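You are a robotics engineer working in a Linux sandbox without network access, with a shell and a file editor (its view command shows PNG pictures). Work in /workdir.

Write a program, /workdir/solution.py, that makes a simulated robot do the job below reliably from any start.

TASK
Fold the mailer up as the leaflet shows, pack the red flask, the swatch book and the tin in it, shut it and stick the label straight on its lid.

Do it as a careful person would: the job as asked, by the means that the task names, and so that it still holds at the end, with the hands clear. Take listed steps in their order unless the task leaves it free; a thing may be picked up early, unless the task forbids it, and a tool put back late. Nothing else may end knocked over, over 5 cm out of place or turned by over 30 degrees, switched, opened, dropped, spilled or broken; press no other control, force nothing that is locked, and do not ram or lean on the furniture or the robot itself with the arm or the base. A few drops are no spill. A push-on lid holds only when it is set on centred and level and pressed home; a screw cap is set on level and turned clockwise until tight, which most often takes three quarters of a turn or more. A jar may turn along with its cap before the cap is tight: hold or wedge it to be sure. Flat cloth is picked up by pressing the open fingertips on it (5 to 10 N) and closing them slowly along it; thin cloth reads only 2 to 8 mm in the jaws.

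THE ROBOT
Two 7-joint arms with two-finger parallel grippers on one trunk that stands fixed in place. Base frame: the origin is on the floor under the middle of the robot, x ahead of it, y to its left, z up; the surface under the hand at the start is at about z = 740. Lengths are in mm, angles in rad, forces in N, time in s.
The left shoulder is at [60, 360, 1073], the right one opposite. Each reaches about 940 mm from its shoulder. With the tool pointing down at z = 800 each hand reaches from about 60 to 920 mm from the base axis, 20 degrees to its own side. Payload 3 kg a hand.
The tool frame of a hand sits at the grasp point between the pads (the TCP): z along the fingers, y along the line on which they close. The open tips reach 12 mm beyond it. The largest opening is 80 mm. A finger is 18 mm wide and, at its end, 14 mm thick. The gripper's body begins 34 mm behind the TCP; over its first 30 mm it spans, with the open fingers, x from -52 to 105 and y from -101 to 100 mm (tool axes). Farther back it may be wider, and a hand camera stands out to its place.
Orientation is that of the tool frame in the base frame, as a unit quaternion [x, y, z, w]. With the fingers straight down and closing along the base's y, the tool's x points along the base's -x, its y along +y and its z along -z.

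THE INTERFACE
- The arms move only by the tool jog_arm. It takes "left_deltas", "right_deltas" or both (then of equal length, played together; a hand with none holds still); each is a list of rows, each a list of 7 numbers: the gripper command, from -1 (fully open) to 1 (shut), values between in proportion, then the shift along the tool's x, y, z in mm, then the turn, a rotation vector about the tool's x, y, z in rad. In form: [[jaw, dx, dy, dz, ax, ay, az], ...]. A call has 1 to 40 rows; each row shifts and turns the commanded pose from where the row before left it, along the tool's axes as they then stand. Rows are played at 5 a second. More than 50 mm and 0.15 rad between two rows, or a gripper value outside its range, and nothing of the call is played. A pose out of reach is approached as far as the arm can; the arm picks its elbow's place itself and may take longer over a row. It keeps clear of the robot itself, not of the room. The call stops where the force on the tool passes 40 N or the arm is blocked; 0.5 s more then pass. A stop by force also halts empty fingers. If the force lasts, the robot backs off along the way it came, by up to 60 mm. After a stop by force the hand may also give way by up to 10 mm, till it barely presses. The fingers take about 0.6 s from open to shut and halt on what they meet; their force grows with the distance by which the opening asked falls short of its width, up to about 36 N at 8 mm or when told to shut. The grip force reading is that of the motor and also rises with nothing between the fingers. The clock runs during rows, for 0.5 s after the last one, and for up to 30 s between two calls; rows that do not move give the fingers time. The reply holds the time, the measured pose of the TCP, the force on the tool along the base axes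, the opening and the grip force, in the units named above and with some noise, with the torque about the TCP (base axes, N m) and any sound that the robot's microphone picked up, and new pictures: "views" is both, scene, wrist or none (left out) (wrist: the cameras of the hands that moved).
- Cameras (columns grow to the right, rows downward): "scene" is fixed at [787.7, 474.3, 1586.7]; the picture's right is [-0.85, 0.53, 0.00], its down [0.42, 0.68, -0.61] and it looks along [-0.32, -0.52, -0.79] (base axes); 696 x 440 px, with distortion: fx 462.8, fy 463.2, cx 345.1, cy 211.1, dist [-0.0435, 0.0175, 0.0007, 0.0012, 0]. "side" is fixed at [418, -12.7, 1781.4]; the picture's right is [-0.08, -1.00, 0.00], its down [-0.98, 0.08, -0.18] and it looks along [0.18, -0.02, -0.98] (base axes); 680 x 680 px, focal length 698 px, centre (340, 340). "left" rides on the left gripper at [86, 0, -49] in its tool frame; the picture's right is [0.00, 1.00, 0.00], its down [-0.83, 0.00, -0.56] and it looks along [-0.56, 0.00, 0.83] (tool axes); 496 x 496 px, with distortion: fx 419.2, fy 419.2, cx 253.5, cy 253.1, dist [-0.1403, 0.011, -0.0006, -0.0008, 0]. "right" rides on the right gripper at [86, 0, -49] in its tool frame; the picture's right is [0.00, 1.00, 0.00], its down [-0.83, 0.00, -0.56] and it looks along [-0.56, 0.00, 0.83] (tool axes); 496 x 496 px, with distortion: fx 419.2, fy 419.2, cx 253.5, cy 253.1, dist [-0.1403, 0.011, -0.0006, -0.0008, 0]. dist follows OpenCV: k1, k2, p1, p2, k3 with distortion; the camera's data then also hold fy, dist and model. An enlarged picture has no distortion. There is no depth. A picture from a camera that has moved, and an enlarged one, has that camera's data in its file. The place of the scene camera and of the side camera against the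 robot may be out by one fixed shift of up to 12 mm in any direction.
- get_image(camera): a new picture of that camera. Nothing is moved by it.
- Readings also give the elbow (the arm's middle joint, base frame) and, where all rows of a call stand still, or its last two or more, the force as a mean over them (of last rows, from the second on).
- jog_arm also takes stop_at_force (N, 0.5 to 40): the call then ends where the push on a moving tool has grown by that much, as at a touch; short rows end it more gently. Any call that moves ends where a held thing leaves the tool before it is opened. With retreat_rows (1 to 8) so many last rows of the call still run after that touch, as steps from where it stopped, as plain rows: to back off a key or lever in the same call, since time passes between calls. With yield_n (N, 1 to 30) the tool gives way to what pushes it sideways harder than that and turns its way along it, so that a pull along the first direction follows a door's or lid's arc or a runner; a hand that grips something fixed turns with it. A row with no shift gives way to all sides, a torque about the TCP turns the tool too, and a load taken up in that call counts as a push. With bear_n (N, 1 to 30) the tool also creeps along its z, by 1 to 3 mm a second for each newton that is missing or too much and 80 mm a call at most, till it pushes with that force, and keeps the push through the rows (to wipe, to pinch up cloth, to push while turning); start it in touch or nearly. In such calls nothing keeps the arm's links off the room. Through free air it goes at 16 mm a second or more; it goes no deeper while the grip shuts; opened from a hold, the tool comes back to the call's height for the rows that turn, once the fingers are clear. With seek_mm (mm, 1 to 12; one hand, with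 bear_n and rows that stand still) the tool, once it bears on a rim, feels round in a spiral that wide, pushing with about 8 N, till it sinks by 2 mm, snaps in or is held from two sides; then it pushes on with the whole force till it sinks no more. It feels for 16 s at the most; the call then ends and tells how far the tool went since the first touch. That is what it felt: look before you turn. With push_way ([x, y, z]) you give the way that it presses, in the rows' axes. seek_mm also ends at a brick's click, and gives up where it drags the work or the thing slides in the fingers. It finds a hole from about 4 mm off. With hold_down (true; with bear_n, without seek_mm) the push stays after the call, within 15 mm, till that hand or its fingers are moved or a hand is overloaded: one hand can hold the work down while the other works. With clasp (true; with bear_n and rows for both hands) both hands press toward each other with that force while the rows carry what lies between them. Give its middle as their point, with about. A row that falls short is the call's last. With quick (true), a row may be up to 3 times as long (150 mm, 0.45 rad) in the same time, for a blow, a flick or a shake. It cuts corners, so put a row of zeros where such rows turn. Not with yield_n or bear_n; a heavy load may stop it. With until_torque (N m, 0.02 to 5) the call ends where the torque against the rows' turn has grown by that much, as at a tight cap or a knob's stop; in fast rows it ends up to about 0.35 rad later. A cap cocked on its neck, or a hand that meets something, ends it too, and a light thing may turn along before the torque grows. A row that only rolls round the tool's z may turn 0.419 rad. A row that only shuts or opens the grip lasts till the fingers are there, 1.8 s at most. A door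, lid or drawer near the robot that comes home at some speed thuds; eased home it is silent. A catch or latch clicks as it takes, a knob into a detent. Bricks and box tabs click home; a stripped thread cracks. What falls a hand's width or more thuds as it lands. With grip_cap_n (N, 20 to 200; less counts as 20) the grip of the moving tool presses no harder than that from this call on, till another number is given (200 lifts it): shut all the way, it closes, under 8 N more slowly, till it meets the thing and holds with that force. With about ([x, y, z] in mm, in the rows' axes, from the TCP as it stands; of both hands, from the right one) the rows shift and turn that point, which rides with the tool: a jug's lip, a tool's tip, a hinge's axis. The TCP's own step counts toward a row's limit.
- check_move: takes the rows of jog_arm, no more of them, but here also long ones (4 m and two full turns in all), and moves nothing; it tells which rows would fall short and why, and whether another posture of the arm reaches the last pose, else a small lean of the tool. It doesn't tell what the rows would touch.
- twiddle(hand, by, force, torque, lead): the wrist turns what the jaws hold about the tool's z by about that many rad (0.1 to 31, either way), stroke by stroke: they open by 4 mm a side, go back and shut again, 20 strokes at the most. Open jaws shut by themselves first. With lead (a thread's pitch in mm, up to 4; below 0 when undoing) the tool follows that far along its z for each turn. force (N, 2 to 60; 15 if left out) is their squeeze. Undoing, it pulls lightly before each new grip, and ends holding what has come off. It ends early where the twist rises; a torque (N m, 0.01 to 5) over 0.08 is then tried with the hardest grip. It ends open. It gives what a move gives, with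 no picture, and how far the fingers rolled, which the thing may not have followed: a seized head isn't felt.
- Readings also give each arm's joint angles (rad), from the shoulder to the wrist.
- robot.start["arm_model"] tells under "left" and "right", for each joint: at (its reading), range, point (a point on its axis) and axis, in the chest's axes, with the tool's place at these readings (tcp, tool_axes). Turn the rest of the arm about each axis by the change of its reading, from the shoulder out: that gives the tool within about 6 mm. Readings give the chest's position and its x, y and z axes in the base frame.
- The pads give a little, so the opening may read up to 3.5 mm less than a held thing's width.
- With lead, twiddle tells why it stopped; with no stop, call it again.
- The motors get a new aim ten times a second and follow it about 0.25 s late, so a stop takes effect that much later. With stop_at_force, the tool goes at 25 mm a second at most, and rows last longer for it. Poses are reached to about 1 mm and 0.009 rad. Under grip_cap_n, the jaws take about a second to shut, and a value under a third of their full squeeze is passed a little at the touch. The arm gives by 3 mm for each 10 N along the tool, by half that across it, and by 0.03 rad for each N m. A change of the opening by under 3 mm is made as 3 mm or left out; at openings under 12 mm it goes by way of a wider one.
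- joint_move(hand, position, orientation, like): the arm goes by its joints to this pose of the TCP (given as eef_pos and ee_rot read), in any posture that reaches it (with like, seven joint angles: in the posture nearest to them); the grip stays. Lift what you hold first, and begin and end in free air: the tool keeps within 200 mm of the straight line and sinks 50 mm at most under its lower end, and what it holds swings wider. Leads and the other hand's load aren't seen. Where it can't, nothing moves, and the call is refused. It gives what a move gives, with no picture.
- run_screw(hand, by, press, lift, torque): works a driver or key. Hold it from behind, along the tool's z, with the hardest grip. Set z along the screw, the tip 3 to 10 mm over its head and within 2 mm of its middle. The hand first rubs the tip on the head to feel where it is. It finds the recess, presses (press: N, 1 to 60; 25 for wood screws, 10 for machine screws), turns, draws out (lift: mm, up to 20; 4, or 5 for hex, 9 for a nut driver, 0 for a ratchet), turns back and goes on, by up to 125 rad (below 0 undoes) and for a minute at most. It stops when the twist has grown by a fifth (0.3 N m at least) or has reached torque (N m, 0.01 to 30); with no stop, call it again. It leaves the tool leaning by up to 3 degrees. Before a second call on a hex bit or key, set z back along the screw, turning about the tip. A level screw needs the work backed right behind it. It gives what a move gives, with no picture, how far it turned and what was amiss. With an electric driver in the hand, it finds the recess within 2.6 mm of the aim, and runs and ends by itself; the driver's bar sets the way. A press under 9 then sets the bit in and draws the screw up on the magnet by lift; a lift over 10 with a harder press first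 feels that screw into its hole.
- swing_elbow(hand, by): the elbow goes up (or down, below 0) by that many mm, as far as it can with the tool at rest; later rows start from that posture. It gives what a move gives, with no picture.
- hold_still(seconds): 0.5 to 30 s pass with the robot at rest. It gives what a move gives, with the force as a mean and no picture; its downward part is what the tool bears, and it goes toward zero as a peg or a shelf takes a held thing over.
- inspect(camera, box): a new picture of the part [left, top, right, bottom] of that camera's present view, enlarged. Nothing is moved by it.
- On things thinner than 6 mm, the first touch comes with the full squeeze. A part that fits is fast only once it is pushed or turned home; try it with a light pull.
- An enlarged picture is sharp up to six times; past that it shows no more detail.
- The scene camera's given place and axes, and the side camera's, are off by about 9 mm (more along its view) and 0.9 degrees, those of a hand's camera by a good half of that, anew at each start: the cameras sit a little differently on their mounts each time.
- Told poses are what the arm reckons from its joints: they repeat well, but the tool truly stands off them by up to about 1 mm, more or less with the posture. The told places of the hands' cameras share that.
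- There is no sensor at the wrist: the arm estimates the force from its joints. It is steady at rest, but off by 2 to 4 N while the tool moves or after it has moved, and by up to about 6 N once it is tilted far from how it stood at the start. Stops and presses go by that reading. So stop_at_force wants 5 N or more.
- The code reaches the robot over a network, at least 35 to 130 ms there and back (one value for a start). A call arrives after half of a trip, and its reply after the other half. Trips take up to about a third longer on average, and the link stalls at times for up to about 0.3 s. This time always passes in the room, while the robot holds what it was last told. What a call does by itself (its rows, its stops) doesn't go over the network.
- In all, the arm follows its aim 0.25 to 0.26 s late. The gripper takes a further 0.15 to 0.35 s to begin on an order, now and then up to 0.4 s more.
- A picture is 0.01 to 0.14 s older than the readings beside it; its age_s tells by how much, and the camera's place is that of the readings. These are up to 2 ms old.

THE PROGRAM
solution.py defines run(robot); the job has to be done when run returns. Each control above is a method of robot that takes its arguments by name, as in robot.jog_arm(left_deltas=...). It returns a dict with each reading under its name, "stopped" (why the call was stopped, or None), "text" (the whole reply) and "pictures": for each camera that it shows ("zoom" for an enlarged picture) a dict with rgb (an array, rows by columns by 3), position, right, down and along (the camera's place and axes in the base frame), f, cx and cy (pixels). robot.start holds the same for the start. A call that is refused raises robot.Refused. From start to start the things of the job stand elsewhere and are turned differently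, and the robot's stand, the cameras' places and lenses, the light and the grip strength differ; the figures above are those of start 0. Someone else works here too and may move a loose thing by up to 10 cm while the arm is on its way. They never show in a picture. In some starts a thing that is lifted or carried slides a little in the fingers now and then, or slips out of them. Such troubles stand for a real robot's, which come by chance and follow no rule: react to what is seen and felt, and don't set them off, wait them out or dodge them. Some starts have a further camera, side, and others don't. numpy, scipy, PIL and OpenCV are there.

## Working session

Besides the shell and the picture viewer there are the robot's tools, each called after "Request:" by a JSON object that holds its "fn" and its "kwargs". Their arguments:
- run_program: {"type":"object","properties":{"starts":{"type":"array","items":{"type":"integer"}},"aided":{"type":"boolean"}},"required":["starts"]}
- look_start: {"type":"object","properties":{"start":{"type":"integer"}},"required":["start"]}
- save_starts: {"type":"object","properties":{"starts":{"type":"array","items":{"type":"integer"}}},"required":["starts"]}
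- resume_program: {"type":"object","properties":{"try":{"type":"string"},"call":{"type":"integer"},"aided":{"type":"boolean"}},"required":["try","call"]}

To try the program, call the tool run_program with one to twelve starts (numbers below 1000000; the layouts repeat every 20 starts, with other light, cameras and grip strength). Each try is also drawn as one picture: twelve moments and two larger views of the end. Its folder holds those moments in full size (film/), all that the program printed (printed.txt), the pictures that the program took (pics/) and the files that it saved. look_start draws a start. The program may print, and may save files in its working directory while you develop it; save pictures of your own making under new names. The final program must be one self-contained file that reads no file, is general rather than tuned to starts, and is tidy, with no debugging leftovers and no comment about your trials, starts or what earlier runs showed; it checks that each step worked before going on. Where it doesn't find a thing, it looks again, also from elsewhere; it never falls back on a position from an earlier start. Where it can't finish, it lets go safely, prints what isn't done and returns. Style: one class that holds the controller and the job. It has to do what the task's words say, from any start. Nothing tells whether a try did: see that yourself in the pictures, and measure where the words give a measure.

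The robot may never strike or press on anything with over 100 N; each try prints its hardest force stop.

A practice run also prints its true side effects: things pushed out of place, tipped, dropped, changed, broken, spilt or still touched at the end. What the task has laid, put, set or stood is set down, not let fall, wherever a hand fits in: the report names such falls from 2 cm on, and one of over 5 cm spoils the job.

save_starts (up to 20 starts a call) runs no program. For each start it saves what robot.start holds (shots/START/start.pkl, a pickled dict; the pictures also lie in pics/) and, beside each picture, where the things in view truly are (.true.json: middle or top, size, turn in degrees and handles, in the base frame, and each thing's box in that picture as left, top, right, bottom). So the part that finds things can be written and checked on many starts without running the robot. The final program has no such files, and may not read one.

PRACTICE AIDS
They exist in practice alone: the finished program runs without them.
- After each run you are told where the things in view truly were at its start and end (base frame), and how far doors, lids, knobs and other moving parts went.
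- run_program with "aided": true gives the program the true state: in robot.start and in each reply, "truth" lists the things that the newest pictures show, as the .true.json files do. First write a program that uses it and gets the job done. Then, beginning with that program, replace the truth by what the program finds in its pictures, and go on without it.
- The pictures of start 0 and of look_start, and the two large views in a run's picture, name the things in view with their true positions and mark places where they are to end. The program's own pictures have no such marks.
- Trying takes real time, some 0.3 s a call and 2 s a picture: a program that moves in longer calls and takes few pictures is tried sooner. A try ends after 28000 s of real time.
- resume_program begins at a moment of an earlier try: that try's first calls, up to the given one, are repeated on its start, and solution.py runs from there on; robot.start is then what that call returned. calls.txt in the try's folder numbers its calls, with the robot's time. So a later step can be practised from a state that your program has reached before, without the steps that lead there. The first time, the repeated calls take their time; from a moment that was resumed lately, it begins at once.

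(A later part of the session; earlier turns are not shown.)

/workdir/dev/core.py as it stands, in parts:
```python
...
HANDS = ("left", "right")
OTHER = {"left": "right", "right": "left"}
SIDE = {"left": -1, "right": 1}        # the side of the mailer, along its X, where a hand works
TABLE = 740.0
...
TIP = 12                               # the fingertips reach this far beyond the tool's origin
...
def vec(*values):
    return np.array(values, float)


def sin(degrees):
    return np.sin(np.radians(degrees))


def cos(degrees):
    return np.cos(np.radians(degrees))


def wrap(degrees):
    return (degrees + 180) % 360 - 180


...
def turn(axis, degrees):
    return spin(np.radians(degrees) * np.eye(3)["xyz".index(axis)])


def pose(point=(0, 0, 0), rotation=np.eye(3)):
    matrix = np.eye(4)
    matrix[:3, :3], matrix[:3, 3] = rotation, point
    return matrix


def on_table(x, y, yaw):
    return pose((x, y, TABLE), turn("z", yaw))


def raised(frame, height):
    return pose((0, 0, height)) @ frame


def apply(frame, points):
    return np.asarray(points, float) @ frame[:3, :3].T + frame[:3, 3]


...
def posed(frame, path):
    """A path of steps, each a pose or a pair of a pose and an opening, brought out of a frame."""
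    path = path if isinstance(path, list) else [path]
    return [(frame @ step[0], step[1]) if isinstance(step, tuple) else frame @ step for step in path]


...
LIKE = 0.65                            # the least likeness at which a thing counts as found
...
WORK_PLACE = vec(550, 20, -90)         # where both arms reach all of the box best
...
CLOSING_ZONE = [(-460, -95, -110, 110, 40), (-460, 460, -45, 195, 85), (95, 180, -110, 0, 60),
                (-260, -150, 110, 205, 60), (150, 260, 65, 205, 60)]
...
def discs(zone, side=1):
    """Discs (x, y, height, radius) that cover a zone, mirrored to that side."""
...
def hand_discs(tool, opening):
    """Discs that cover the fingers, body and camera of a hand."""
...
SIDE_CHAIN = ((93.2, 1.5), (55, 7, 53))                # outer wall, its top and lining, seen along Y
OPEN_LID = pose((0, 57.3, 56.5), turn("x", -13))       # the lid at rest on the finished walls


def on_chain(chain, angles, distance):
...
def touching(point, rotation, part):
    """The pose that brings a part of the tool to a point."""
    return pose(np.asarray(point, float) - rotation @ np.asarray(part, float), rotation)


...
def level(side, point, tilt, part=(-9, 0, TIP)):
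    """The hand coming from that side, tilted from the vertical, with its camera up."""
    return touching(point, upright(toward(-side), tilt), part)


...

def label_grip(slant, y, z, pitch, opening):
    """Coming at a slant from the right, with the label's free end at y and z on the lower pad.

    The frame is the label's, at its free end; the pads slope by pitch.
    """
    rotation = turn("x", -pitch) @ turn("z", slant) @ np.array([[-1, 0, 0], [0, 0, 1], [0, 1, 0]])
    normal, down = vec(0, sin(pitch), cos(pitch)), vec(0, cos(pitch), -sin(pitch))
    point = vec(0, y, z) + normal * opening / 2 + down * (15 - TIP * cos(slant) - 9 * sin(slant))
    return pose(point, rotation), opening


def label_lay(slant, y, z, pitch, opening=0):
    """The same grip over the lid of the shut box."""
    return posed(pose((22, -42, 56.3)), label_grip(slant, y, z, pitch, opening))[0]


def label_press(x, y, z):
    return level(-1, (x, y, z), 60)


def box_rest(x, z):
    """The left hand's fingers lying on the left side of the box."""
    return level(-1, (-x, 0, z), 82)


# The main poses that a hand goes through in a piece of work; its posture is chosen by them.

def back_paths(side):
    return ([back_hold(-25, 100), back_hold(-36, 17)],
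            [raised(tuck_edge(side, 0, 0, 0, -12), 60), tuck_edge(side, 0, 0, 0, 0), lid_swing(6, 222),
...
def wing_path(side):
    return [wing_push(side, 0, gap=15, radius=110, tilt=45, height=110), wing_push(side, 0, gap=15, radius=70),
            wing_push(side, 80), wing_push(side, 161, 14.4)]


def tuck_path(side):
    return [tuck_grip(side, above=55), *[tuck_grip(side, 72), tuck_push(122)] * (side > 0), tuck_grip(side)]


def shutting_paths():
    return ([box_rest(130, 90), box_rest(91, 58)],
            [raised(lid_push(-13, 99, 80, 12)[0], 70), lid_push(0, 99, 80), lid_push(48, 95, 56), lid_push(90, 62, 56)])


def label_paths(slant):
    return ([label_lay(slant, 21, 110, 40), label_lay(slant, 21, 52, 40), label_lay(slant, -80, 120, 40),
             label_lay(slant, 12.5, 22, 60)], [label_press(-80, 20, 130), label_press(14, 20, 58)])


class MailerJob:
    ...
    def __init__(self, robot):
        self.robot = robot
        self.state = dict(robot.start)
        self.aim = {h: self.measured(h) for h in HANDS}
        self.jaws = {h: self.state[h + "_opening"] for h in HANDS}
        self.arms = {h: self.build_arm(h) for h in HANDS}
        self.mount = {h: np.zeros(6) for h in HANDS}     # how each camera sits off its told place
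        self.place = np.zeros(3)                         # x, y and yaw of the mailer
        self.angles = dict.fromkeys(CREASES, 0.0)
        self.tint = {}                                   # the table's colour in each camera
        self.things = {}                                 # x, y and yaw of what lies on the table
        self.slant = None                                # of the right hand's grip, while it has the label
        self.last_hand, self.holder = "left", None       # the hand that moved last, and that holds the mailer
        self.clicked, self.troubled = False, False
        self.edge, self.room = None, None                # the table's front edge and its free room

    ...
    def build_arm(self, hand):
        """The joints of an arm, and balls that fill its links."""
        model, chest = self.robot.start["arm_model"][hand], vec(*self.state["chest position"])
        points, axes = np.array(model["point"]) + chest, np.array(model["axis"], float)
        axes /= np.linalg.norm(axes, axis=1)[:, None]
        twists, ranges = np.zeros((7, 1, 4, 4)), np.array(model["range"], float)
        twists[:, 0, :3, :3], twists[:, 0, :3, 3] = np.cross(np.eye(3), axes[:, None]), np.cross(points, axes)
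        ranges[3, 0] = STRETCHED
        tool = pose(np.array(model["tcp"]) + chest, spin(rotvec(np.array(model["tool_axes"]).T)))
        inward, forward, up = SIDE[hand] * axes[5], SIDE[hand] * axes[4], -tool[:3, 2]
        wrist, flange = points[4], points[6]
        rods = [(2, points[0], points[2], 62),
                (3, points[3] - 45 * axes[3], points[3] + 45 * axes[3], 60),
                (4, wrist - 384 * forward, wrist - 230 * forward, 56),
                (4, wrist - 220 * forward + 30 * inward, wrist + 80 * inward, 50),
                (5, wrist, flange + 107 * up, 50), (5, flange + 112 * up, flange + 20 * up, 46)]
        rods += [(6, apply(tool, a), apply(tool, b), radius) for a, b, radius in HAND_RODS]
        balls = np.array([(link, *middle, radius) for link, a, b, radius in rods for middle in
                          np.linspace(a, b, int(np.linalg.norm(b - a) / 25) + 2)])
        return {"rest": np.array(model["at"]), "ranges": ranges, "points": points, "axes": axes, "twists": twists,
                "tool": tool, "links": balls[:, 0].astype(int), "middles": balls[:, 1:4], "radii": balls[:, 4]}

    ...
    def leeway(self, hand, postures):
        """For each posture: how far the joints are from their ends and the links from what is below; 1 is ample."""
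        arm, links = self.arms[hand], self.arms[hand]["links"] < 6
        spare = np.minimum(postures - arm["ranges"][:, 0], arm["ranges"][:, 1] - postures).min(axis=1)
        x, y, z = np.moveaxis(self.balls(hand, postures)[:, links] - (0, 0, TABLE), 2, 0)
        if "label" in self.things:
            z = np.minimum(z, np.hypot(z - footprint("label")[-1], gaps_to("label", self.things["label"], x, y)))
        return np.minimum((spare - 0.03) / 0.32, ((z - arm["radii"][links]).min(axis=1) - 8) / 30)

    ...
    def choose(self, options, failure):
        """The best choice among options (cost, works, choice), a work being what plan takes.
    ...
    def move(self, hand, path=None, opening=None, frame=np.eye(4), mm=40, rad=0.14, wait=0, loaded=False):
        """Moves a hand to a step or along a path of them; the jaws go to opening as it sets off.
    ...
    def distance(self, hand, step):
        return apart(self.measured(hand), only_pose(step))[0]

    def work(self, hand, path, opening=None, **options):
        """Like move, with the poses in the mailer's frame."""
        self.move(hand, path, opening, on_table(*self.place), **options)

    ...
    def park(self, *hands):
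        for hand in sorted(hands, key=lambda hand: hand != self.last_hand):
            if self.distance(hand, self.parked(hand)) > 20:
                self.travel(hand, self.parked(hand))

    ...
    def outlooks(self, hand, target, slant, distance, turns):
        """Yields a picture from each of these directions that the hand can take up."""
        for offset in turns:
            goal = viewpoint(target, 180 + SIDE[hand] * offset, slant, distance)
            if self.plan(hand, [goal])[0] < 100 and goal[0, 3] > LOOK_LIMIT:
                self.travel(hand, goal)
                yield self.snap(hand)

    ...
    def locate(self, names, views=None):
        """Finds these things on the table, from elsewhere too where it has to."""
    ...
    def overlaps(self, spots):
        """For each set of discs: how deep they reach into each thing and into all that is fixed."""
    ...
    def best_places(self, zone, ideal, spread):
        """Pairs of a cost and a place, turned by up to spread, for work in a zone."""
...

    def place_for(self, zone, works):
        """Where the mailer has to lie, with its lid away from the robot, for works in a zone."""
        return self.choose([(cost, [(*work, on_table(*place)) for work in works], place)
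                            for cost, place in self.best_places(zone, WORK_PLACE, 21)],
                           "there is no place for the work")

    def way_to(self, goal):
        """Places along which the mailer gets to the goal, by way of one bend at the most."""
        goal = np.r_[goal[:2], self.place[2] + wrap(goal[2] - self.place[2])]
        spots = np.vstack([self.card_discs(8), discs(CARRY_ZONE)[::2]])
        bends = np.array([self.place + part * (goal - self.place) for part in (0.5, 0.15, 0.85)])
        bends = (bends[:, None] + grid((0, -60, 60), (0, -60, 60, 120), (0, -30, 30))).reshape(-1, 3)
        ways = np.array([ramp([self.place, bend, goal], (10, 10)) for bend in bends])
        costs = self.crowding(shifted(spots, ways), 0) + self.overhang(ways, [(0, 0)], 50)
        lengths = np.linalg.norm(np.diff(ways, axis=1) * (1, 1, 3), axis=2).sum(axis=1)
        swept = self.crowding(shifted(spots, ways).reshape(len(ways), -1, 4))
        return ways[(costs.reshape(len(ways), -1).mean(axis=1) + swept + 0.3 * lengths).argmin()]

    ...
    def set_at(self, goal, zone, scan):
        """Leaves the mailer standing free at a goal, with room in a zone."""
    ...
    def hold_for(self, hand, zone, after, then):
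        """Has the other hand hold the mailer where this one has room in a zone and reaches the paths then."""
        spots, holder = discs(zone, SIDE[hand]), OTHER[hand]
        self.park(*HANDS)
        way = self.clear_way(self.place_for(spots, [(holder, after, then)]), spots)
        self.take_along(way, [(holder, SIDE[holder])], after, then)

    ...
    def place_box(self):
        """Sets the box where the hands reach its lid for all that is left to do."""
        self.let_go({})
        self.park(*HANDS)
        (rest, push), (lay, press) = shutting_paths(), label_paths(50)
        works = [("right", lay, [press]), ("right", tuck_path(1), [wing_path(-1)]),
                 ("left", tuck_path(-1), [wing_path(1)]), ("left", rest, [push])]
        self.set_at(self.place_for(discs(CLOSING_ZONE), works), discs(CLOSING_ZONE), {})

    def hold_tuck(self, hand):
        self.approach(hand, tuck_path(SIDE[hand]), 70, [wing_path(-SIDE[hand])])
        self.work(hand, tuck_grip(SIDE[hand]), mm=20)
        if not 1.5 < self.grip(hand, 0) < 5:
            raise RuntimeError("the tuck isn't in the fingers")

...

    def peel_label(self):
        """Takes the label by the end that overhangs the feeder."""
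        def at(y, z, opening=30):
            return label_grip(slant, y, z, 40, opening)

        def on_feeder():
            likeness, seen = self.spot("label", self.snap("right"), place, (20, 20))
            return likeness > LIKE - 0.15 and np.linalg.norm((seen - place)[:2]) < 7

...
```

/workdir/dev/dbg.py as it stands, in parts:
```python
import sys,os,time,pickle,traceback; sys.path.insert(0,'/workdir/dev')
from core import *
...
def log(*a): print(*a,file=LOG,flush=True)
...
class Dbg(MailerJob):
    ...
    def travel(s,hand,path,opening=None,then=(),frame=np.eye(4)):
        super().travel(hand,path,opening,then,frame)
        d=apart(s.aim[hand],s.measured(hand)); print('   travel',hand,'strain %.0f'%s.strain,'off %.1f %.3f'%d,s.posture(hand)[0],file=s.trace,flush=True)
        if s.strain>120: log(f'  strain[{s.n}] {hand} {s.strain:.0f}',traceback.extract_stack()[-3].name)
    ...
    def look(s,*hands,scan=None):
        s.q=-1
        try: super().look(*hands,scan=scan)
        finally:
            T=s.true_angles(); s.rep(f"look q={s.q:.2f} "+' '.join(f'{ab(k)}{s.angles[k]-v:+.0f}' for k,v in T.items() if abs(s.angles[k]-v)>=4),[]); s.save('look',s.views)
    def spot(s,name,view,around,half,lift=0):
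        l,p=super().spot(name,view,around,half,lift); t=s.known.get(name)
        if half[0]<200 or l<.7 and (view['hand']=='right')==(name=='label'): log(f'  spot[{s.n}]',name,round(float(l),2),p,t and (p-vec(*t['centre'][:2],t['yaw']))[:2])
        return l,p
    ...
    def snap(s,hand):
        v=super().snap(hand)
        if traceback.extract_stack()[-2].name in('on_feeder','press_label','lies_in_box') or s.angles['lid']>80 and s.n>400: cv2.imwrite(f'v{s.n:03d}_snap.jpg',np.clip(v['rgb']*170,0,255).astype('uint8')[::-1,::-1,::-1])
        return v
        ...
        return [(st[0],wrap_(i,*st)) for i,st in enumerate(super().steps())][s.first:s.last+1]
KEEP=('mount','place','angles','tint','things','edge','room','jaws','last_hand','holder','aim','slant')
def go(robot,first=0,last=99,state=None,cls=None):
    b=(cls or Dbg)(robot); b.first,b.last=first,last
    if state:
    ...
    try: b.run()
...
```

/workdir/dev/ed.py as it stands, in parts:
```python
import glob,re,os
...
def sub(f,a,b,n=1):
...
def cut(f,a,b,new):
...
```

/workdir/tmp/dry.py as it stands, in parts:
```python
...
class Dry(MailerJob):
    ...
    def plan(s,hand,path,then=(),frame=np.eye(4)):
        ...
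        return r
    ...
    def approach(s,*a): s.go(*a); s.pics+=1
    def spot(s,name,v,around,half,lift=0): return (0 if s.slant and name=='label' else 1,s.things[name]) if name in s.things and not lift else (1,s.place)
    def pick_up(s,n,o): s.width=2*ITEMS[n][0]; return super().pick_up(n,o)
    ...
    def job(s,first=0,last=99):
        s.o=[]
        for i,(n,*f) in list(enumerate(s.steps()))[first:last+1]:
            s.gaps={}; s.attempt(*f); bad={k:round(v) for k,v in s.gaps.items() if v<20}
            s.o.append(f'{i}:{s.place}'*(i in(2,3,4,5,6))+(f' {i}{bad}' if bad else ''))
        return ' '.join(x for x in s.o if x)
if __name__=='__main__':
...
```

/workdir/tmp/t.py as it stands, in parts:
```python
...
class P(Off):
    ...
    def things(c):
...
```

```bash
cd /workdir; sleep 20; cat tmp/o1; ps aux | grep x6
```

```text
{'red flask': array([391., 490., 262.]), 'swatch book': array([502., 355.,  76.]), 'tin': array([329., 328.,   0.]), 'label': array([ 300., -286.,  304.])} 200.0
2:[440.  56. -26.] 3:[512.  80. -90.] aside swatch book 4:[524. 140. -90.] 5:[524.  68. -90.] 6:[ 416.  140. -111.] aside tin
20 [inf inf 55. inf 55.]
35 [inf inf 14. inf 14.]
50 [ inf  inf 203.  inf 203.]
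65 [85. 87. inf 85. inf]
80 [99. 98. inf  7. inf]
agent    13552  0.0  0.0   4320  2636 ?        S    01:40   0:00 grep x6
```

```bash
cd /workdir; cat > tmp/x7.py <<'E'
import sys; sys.path.insert(0,'/workdir/tmp')
from dry import *
def lg(side,slant,y,z,pitch,o=30):
    t,o=label_grip(slant,y,z,pitch,o)
    if side<0: t=np.diag([-1,1,1,1.])@t@np.diag([1,-1,1,1.])
    return t,o
for st in map(int,sys.argv[1:]):
    j=Dry(st); j.park('left','right'); place=j.things['label']; frame=on_table(*place) @ pose((0, -38, 75))
    print(st,place)
    for hand in HANDS[::-1]:
      out=[]
      for slant in (35,50,65,80):
        s=SIDE[hand]
        at=lambda y,z,o=30: lg(s,slant,y,z,40,o)
        watching = touching((0, 38, 0), at(0, 0)[0][:3, :3], (-55, -65*s, 145))
        path = [(watching, 30), at(-30, 90), at(-25, -3), at(4, 13), at(25,90)]
        far=pose((s*130,0,0))@watching
        r=[j.plan(hand,path,(),frame)[0], j.plan(hand,[far]+path,(),frame)[0]]
        w=apply(frame@path[2][0],(0,0,-250))
        out.append(f'{slant}:{r[0]:.0f}/{r[1]:.0f} w{w[:2]}')
      print('  ',hand,'  '.join(out))
E
python tmp/x7.py 6 12 8 1 16 18 3 7 15 0 2 5 9 10 11 13 17 19 4; ls start0/pics
```

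```text
6 [ 320. -364.  259.]
   right 35:inf/inf w[  86. -465.]  50:inf/inf w[ 110. -519.]  65:inf/inf w[ 146. -562.]  80:190/191 w[ 191. -590.]
   left 35:12/inf w[ 140. -184.]  50:inf/inf w[ 183. -143.]  65:inf/inf w[ 232. -117.]  80:89/88 w[ 285. -107.]
12 [ 300. -286.  304.]
   right 35:inf/inf w[ 208. -523.]  50:inf/inf w[ 263. -544.]  65:85/79 w[ 319. -548.]  80:99/99 w[ 371. -536.]
   left 35:inf/inf w[  46. -287.]  50:66/30 w[  46. -228.]  65:28/30 w[  62. -175.]  80:90/89 w[  92. -130.]
8 [ 422. -436.  262.]
   right 35:inf/inf w[ 195. -550.]  50:135/135 w[ 222. -602.]  65:28/28 w[ 261. -643.]  80:95/96 w[ 307. -669.]
   left 35:5/321 w[ 232. -266.]  50:155/154 w[ 272. -223.]  65:98/98 w[ 320. -194.]  80:88/88 w[ 371. -181.]
1 [ 436. -346.  270.]
   right 35:inf/inf w[ 226. -489.]  50:190/189 w[ 260. -537.]  65:51/51 w[ 304. -572.]  80:94/94 w[ 353. -592.]
   left 35:4/64 w[ 226. -202.]  50:inf/inf w[ 260. -154.]  65:inf/inf w[ 304. -119.]  80:89/89 w[353. -99.]
16 [ 538. -234.  239.]
   right 35:inf/inf w[ 283. -249.]  50:inf/inf w[ 288. -307.]  65:104/inf w[ 307. -360.]  80:88/87 w[ 339. -402.]
   left 35:4/4 w[431.  -3.]  50:4/3 w[485.  21.]  65:25/29 w[540.  29.]  80:90/89 w[593.  20.]
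18 [ 452. -358.  295.]
   right 35:38/37 w[ 322. -577.]  50:2/2 w[ 373. -607.]  65:29/30 w[ 427. -620.]  80:98/98 w[ 480. -617.]
   left 35:5/4 w[ 200. -317.]  50:4/4 w[ 211. -259.]  65:156/31 w[ 235. -209.]  80:inf/inf w[ 272. -171.]
3 [ 454. -382.  306.]
   right 35:2/2 w[ 370. -623.]  50:2/2 w[ 426. -641.]  65:30/30 w[ 482. -644.]  80:98/inf w[ 533. -630.]
   left 35:56/194 w[ 200. -392.]  50:18/9 w[ 198. -333.]  65:28/28 w[ 212. -279.]  80:inf/90 w[ 240. -234.]
7 [ 462. -338.  283.]
   right 35:128/128 w[ 289. -525.]  50:31/31 w[ 333. -564.]  65:28/28 w[ 383. -589.]  80:96/96 w[ 436. -597.]
   left 35:4/4 w[ 225. -246.]  50:5/40 w[ 247. -191.]  65:inf/inf w[ 282. -147.]  80:inf/inf w[ 325. -117.]
15 [ 499. -296.  267.]
   right 35:194/134 w[ 282. -429.]  50:76/73 w[ 313. -479.]  65:26/26 w[ 354. -516.]  80:91/92 w[ 403. -538.]
   left 35:16/14 w[ 297. -142.]  50:inf/inf w[333. -96.]  65:63/59 w[378. -63.]  80:89/88 w[428. -46.]
0 [ 672. -327.  238.]
   right 35:inf/inf w[ 418. -335.]  50:32/31 w[ 421. -394.]  65:24/24 w[ 439. -447.]  80:86/94 w[ 470. -490.]
   left 35:14/14 w[572. -93.]  50:inf/inf w[627. -71.]  65:inf/inf w[682. -64.]  80:inf/inf w[734. -74.]
2 [ 554. -430.  266.]
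   right 35:7/6 w[ 335. -558.]  50:3/2 w[ 365. -608.]  65:27/27 w[ 406. -646.]  80:94/95 w[ 454. -669.]
   left 35:inf/inf w[ 355. -272.]  50:inf/inf w[ 392. -226.]  65:inf/inf w[ 438. -194.]  80:inf/inf w[ 488. -178.]
5 [ 510. -332.  283.]
   right 35:31/30 w[ 337. -520.]  50:2/2 w[ 381. -559.]  65:28/28 w[ 431. -583.]  80:96/96 w[ 484. -591.]
   left 35:4/4 w[ 273. -240.]  50:5/133 w[ 295. -186.]  65:inf/inf w[ 330. -142.]  80:153/151 w[ 373. -111.]
9 [ 544. -384.  306.]
   right 35:2/2 w[ 460. -624.]  50:2/2 w[ 516. -642.]  65:29/inf w[ 572. -645.]  80:97/inf w[ 623. -631.]
   left 35:inf/inf w[ 290. -393.]  50:36/34 w[ 288. -334.]  65:28/28 w[ 302. -280.]  80:inf/94 w[ 330. -235.]
10 [ 675. -353.  288.]
   right 35:3/2 w[ 519. -554.]  50:2/2 w[ 567. -590.]  65:28/29 w[ 619. -610.]  80:95/inf w[ 672. -613.]
   left 35:inf/inf w[ 431. -282.]  50:inf/inf w[ 448. -225.]  65:inf/inf w[ 479. -179.]  80:inf/inf w[ 519. -145.]
11 [ 508. -382.  285.]
   right 35:9/9 w[ 342. -575.]  50:2/2 w[ 387. -613.]  65:28/29 w[ 438. -636.]  80:96/97 w[ 491. -642.]
   left 35:4/4 w[ 268. -298.]  50:5/31 w[ 288. -243.]  65:inf/inf w[ 321. -198.]  80:inf/inf w[ 364. -166.]
13 [ 556. -353.  247.]
   right 35:84/131 w[ 307. -403.]  50:47/47 w[ 320. -460.]  65:29/29 w[ 346. -510.]  80:89/89 w[ 383. -547.]
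   left 35:4/4 w[ 419. -139.]  50:4/4 w[ 469. -108.]  65:30/30 w[523. -92.]  80:94/94 w[576. -94.]
17 [ 554. -293.  252.]
   right 35:149/147 w[ 309. -362.]  50:43/64 w[ 326. -419.]  65:29/29 w[ 356. -466.]  80:88/88 w[ 396. -500.]
   left 35:16/18 w[400. -90.]  50:4/4 w[447. -55.]  65:30/30 w[499. -36.]  80:88/88 w[552. -33.]
19 [ 512. -344.  254.]
   right 35:129/174 w[ 272. -425.]  50:124/106 w[ 292. -481.]  65:28/28 w[ 324. -526.]  80:90/90 w[ 366. -558.]
   left 35:14/14 w[ 348. -149.]  50:14/14 w[ 394. -112.]  65:25/25 w[445. -90.]  80:94/94 w[498. -84.]
4 [ 510. -448.  298.]
   right 35:2/2 w[ 394. -674.]  50:2/2 w[ 447. -700.]  65:29/31 w[ 501. -710.]  80:98/inf w[ 554. -704.]
   left 35:inf/inf w[ 257. -422.]  50:inf/inf w[ 264. -363.]  65:inf/inf w[ 285. -312.]  80:inf/inf w[ 319. -271.]
000_left.json
000_left.png
000_right.json
000_right.png
000_scene.json
000_scene.png
000_side.json
000_side.png
```

View /workdir/start0/pics/000_scene.png

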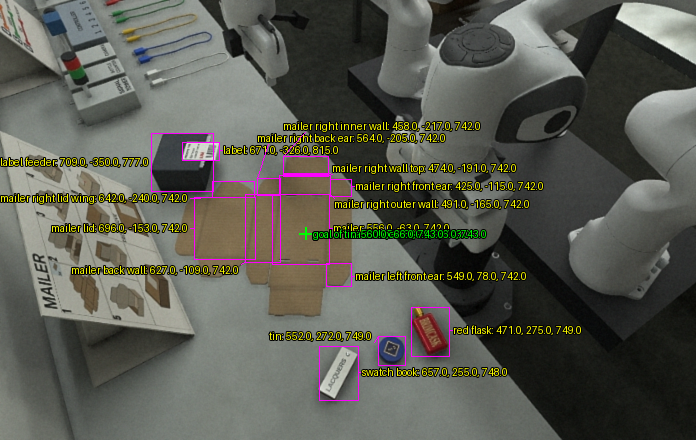

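```bash
cd /workdir; cp -r src tmp/src_105; cat > tmp/e1.py <<'E'
import sys; sys.path.insert(0,'/workdir/dev')
from ed import *
cut('45','def label_grip(','def box_rest(','''def label_grip(slant, y, z, pitch, opening):
    """Coming at a slant, above 0 from the right, with the label's free end at y and z on the lower pad.

    The frame is the label's, at its free end; the pads slope by pitch.
    """
    side = np.sign(slant)
    rotation = turn("x", -pitch) @ turn("z", slant) @ np.array([[-side, 0, 0], [0, 0, 1], [0, side, 0]])
    normal, down = vec(0, sin(pitch), cos(pitch)), vec(0, cos(pitch), -sin(pitch))
    point = vec(0, y, z) + normal * opening / 2 + down * (15 - TIP * cos(slant) - 9 * sin(abs(slant)))
    return pose(point, rotation), opening


def label_hands(slant):
    """The hand that grips the label at a slant, and the one that presses it on."""
    return HANDS[::-1] if slant > 0 else HANDS


def label_lay(slant, y, z, pitch, opening=0):
    """The same grip over the lid of the shut box."""
    return posed(pose((LABEL_X, -42, 56.3)), label_grip(slant, y, z, pitch, opening))[0]


def label_press(slant, x, y, z):
    """The other hand's fingertips, x to their own side of the label's middle."""
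    side = -np.sign(slant)
    return level(side, (LABEL_X + side * x, y, z), 60)


''')
cut('45','def label_paths(',None,'''def peeling_path(slant):
    grips = [label_grip(slant, y, z, 40, 30) for y, z in ((-30, 90), (-25, -3), (4, 13))]
    return [(touching((0, 38, 0), grips[0][0][:3, :3], (-55, -65 * np.sign(slant), 145)), 30), *grips]


def label_paths(slant):
    return ([label_lay(slant, *key) for key in ((21, 110, 40), (21, 52, 40), (-80, 120, 40), (12.5, 22, 60))],
            [label_press(slant, 102, 20, 130), label_press(slant, 8, 20, 58)])
''')
sub('45','''OPEN_LID = pose((0, 57.3, 56.5), turn("x", -13))       # the lid at rest on the finished walls
''','''OPEN_LID = pose((0, 57.3, 56.5), turn("x", -13))       # the lid at rest on the finished walls
LABEL_X = 22                                           # where the leaflet has the label's middle
''')
sub('50','''        self.slant = None                                # of the right hand's grip, while it has the label
''','''        self.slant, self.has_label = 50, False           # the grip on the label, and whether it is held
''')
sub('50','''        rods = [(2, points[0], points[2], 62),
''','''        rods = [(0, points[0], points[0] - (0, 0, 330), 75), (2, points[0], points[2], 62),
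''')
sub('50','''        arm, links = self.arms[hand], self.arms[hand]["links"] < 6
''','''        arm, links = self.arms[hand], self.arms[hand]["links"] % 6 > 0
''')
cut('70','    def place_for(','    def way_to(','''    def place_for(self, zone, *ways):
        """Where the mailer has to lie, with its lid away from the robot, for work in a zone.

        Each way to do that work is a cost and a list of works.
        """
        return self.choose([(cost + extra, [(*work, on_table(*place)) for work in works], place)
                            for cost, place in self.best_places(zone, WORK_PLACE, 21) for extra, works in ways],
                           "there is no place for the work")

''')
sub('80','self.place_for(spots, [(holder, after, then)])','self.place_for(spots, (0, [(holder, after, then)]))')
cut('85','        (rest, push), (lay, press) = shutting_paths()','    def hold_tuck(','''        rest, push = shutting_paths()
        works = [("right", tuck_path(1), [wing_path(-1)]), ("left", tuck_path(-1), [wing_path(1)]),
                 ("left", rest, [push])]
        ways = [(cost, [self.laying(slant), *works]) for cost, slant in self.peelings()[:2]]
        self.set_at(self.place_for(discs(CLOSING_ZONE), *ways), discs(CLOSING_ZONE), {})

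''')
cut('85','    def peel_label(',None,'''    def feeder_frame(self):
        """The frame of the label's free end."""
        return on_table(*self.things["label"]) @ pose((0, -38, 75))

    def peelings(self):
        """Pairs of a cost and a slant at which the label can be taken, the best first."""
        frame, options = self.feeder_frame(), []
        for slant in (50, 35, 58, 65, -50, -35, -58, -65):
            path = peeling_path(slant)
            depth = self.overlaps(hand_discs(frame @ path[2][0], 30))["fixed"]
            options.append((self.plan(label_hands(slant)[0], path, (), frame)[0] + 2 * abs(abs(slant) - 50)
                            + 60 * (slant < 0) + 3 * max(depth + 10, 0) ** 2, slant))
        return sorted(options)

    @staticmethod
    def laying(slant):
        """The work of laying the label."""
        lay, press = label_paths(slant)
        return label_hands(slant)[0], lay, [press]

    def peel_label(self):
        """Takes the label by the end that overhangs the feeder."""
        def at(y, z, opening=30):
            return label_grip(self.slant, y, z, 40, opening)

        def on_feeder():
            likeness, seen = self.spot("label", self.snap(hand), place, (20, 20))
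            return likeness > LIKE - 0.15 and np.linalg.norm((seen - place)[:2]) < 7

        target = (*self.things["label"][:2], TABLE + 75)
        for hand in HANDS[::-1]:
            self.park(OTHER[hand])
            views = self.outlooks(hand, target, 10, 280, (0, 50, -50, 100))
            matches = (self.spot("label", view, self.things["label"], (110, 110)) for view in views)
            place = next((place for likeness, place in matches if likeness > LIKE - 0.05), None)
            if place is not None:
                break
        else:
            if self.has_label:
                return
            self.locate(["label"])
            raise RuntimeError("the label isn't where it was")
        self.things["label"], self.has_label = place, False
        self.park(*HANDS)
        self.slant = self.choose([(cost, [(*self.laying(slant), on_table(*self.place))], slant)
                                  for cost, slant in self.peelings()], "the label is out of reach")
        hand, path, frame = label_hands(self.slant)[0], peeling_path(self.slant), self.feeder_frame()
        self.travel(hand, path, frame=frame)
        if not on_feeder():
            raise RuntimeError("the label was moved")
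        self.move(hand, path[1:3], frame=frame, mm=25)
        self.move(hand, at(0, -3), frame=frame, mm=8, wait=1)
        self.move(hand, [at(0.5, 4), at(2, 9), at(4, 13)], frame=frame, mm=2, wait=1)
        self.move(hand, [at(4, 13, w) for w in np.linspace(30, 0, 11)], frame=frame, wait=5)
        self.move(hand, [at(9, 28, 0), at(20, 45, 0), at(25, 90, 0)], frame=frame, mm=3, wait=1)
        self.has_label = True
        self.move(hand, path[0][0], frame=frame, mm=12, rad=0.08)
        if on_feeder():
            raise RuntimeError("the label didn't come off the feeder")

    def lay_label(self):
        """Lays the label on the lid, where the other hand holds it as the first lets go."""
        def at(*key):
            return label_lay(self.slant, *key)

        def press(*point):
            return label_press(self.slant, *point)

        if not self.has_label:
            return
        (hand, presser), (laying, pressing) = label_hands(self.slant), label_paths(self.slant)
        self.look(presser)
        self.park(presser)
        self.go(hand, laying, then=[pressing])
        self.work(hand, at(21, 62, 40), mm=20)
        keys = ((21, 52, 40), (16, 45, 42), (12, 38, 46), (10.5, 31, 52), (11, 25, 58), (12.5, 22, 60))
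        self.work(hand, [at(*key) for key in keys], mm=2, wait=3)
        self.go(presser, pressing, 0)
        self.work(presser, [press(32, 20, 75), press(8, 20, 63)], mm=20)
        self.work(presser, press(8, 20, 55), mm=1.5, wait=3)
        self.has_label = False
        self.work(hand, [at(12.5, 22, 60, w) for w in np.linspace(0, 16, 5)], wait=3)
        for y in (-2, -12):
            self.work(hand, at(y, 20, 60, 16), mm=2, wait=1)
        self.work(hand, [at(-40, 40, 60, 16), at(-90, 130, 60, 16)], mm=35)

    def press_label(self):
        """Presses the rest of the label down, and looks whether it lies straight on the lid."""
        def press(*point):
            return on_table(*self.place) @ label_press(self.slant, *point)

        hand = label_hands(self.slant)[1]
        if self.distance(hand, press(8, 20, 55)) > 20:
            self.look(*HANDS)
            self.park(OTHER[hand])
            self.go(hand, label_paths(self.slant)[1], 0)
        for y in (-3, -26):
            self.move(hand, [raised(self.aim[hand], 12), press(0, y, 66)], mm=13)
            self.move(hand, press(0, y, 55), mm=1.9, wait=1)
        self.move(hand, [press(0, -26, 70), press(82, 0, 190)])
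        likeness, place = self.spot("label", self.snap(hand), self.place, (45, 45), -18)
        if likeness < LIKE - 0.2 or abs(wrap(2 * (place[2] - self.place[2]))) > 20:
            raise RuntimeError("the label isn't straight on the lid")
''')
E
python tmp/e1.py; sed -i "s/'aim','slant')/'aim','slant','has_label')/" dev/dbg.py; sed -i "s/(0 if s.slant and name=='label' else 1/(0 if s.has_label and name=='label' else 1/; s/return ' '.join(x for x in s.o if x)/return ' '.join(x for x in s.o if x)+f' slant {s.slant}'/" tmp/dry.py; cat dev/wrapper.py; (python tmp/dry.py 6 8 16 > tmp/d1.txt 2>&1 &); python tmp/dry.py 12 1 19 > tmp/d2.txt 2>&1; sleep 10; cat tmp/d1.txt tmp/d2.txt
```

```text
import sys; sys.path.insert(0,'/workdir/dev')
from dbg import *
def run(robot): go(robot)
6 2:[392.   8. -48.] 3:[536. -16. -83.] 3{'rise REACH left': -99} 4:[536.  44. -90.] 4{'rise REACH right': -99} 5:[572.  32. -90.] 6:[476.  80. -97.] aside red flask  14{'strain lay_label': -157} slant -35 | T 1021 pics 69 calls 387 cpu 23
8 aside tin 2:[ 392. -100.  -15.] 3:[452. -52. -83.] 4:[476.   8. -83.] 4{'rise REACH right': -99} 5:[ 536. -136.  -69.] 6:[ 428. -124.  -83.] aside red flask slant -35 | T 1055 pics 70 calls 401 cpu 28
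16 aside red flask 2:[452.  20. -15.] 3:[524.  56. -90.] 4:[ 536.  164. -104.] 5:[512.  80. -97.] 6:[476. 116. -83.]  13{'strain peel_label': -104}  14{'rise REACH right': -99} slant 65 | T 1032 pics 69 calls 386 cpu 22
12 2:[440.  56. -26.] 3:[512.  80. -90.] aside swatch book 4:[524. 140. -90.] 5:[524.  68. -90.] 6:[452.  56. -90.] aside tin  13{'strain peel_label': -85} slant 65 | T 1054 pics 70 calls 399 cpu 31
1 2:[428. -52. -15.] 3:[488. -40. -83.] aside tin 4:[ 548.  176. -104.] 5:[548.  56. -97.] 6:[464. -52. -83.] slant 65 | T 1030 pics 69 calls 386 cpu 32
19 2:[488. -40. -26.] 3:[512. -28. -83.] 4:[572.  92. -90.] 5:[572.  80. -90.] 6:[560.  68. -90.]  12{'rise': 12} slant 65 | T 1005 pics 68 calls 374 cpu 19
```

```bash
cd /workdir; cat > solution.py <<'E'
import sys; sys.path.insert(0,'/workdir/dev')
from dbg import *
FORCE={(320,-364):-35,(422,-436):-35,(300,-286):65,(538,-234):65,(436,-346):65,(454,-382):35,(554,-293):-50}
class X(Dbg):
    def steps(s):
        S=super().steps(); return [S[0],S[13]]
    def choose(s,options,failure):
        if 'label' not in failure: return super().choose(options,failure)
        log([(round(min(c,999)),sl) for c,_,sl in options])
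        return FORCE[min(FORCE,key=lambda k:np.linalg.norm(s.things['label'][:2]-k))]
def run(robot): go(robot,cls=X)
E
```

```text
(no output)
```

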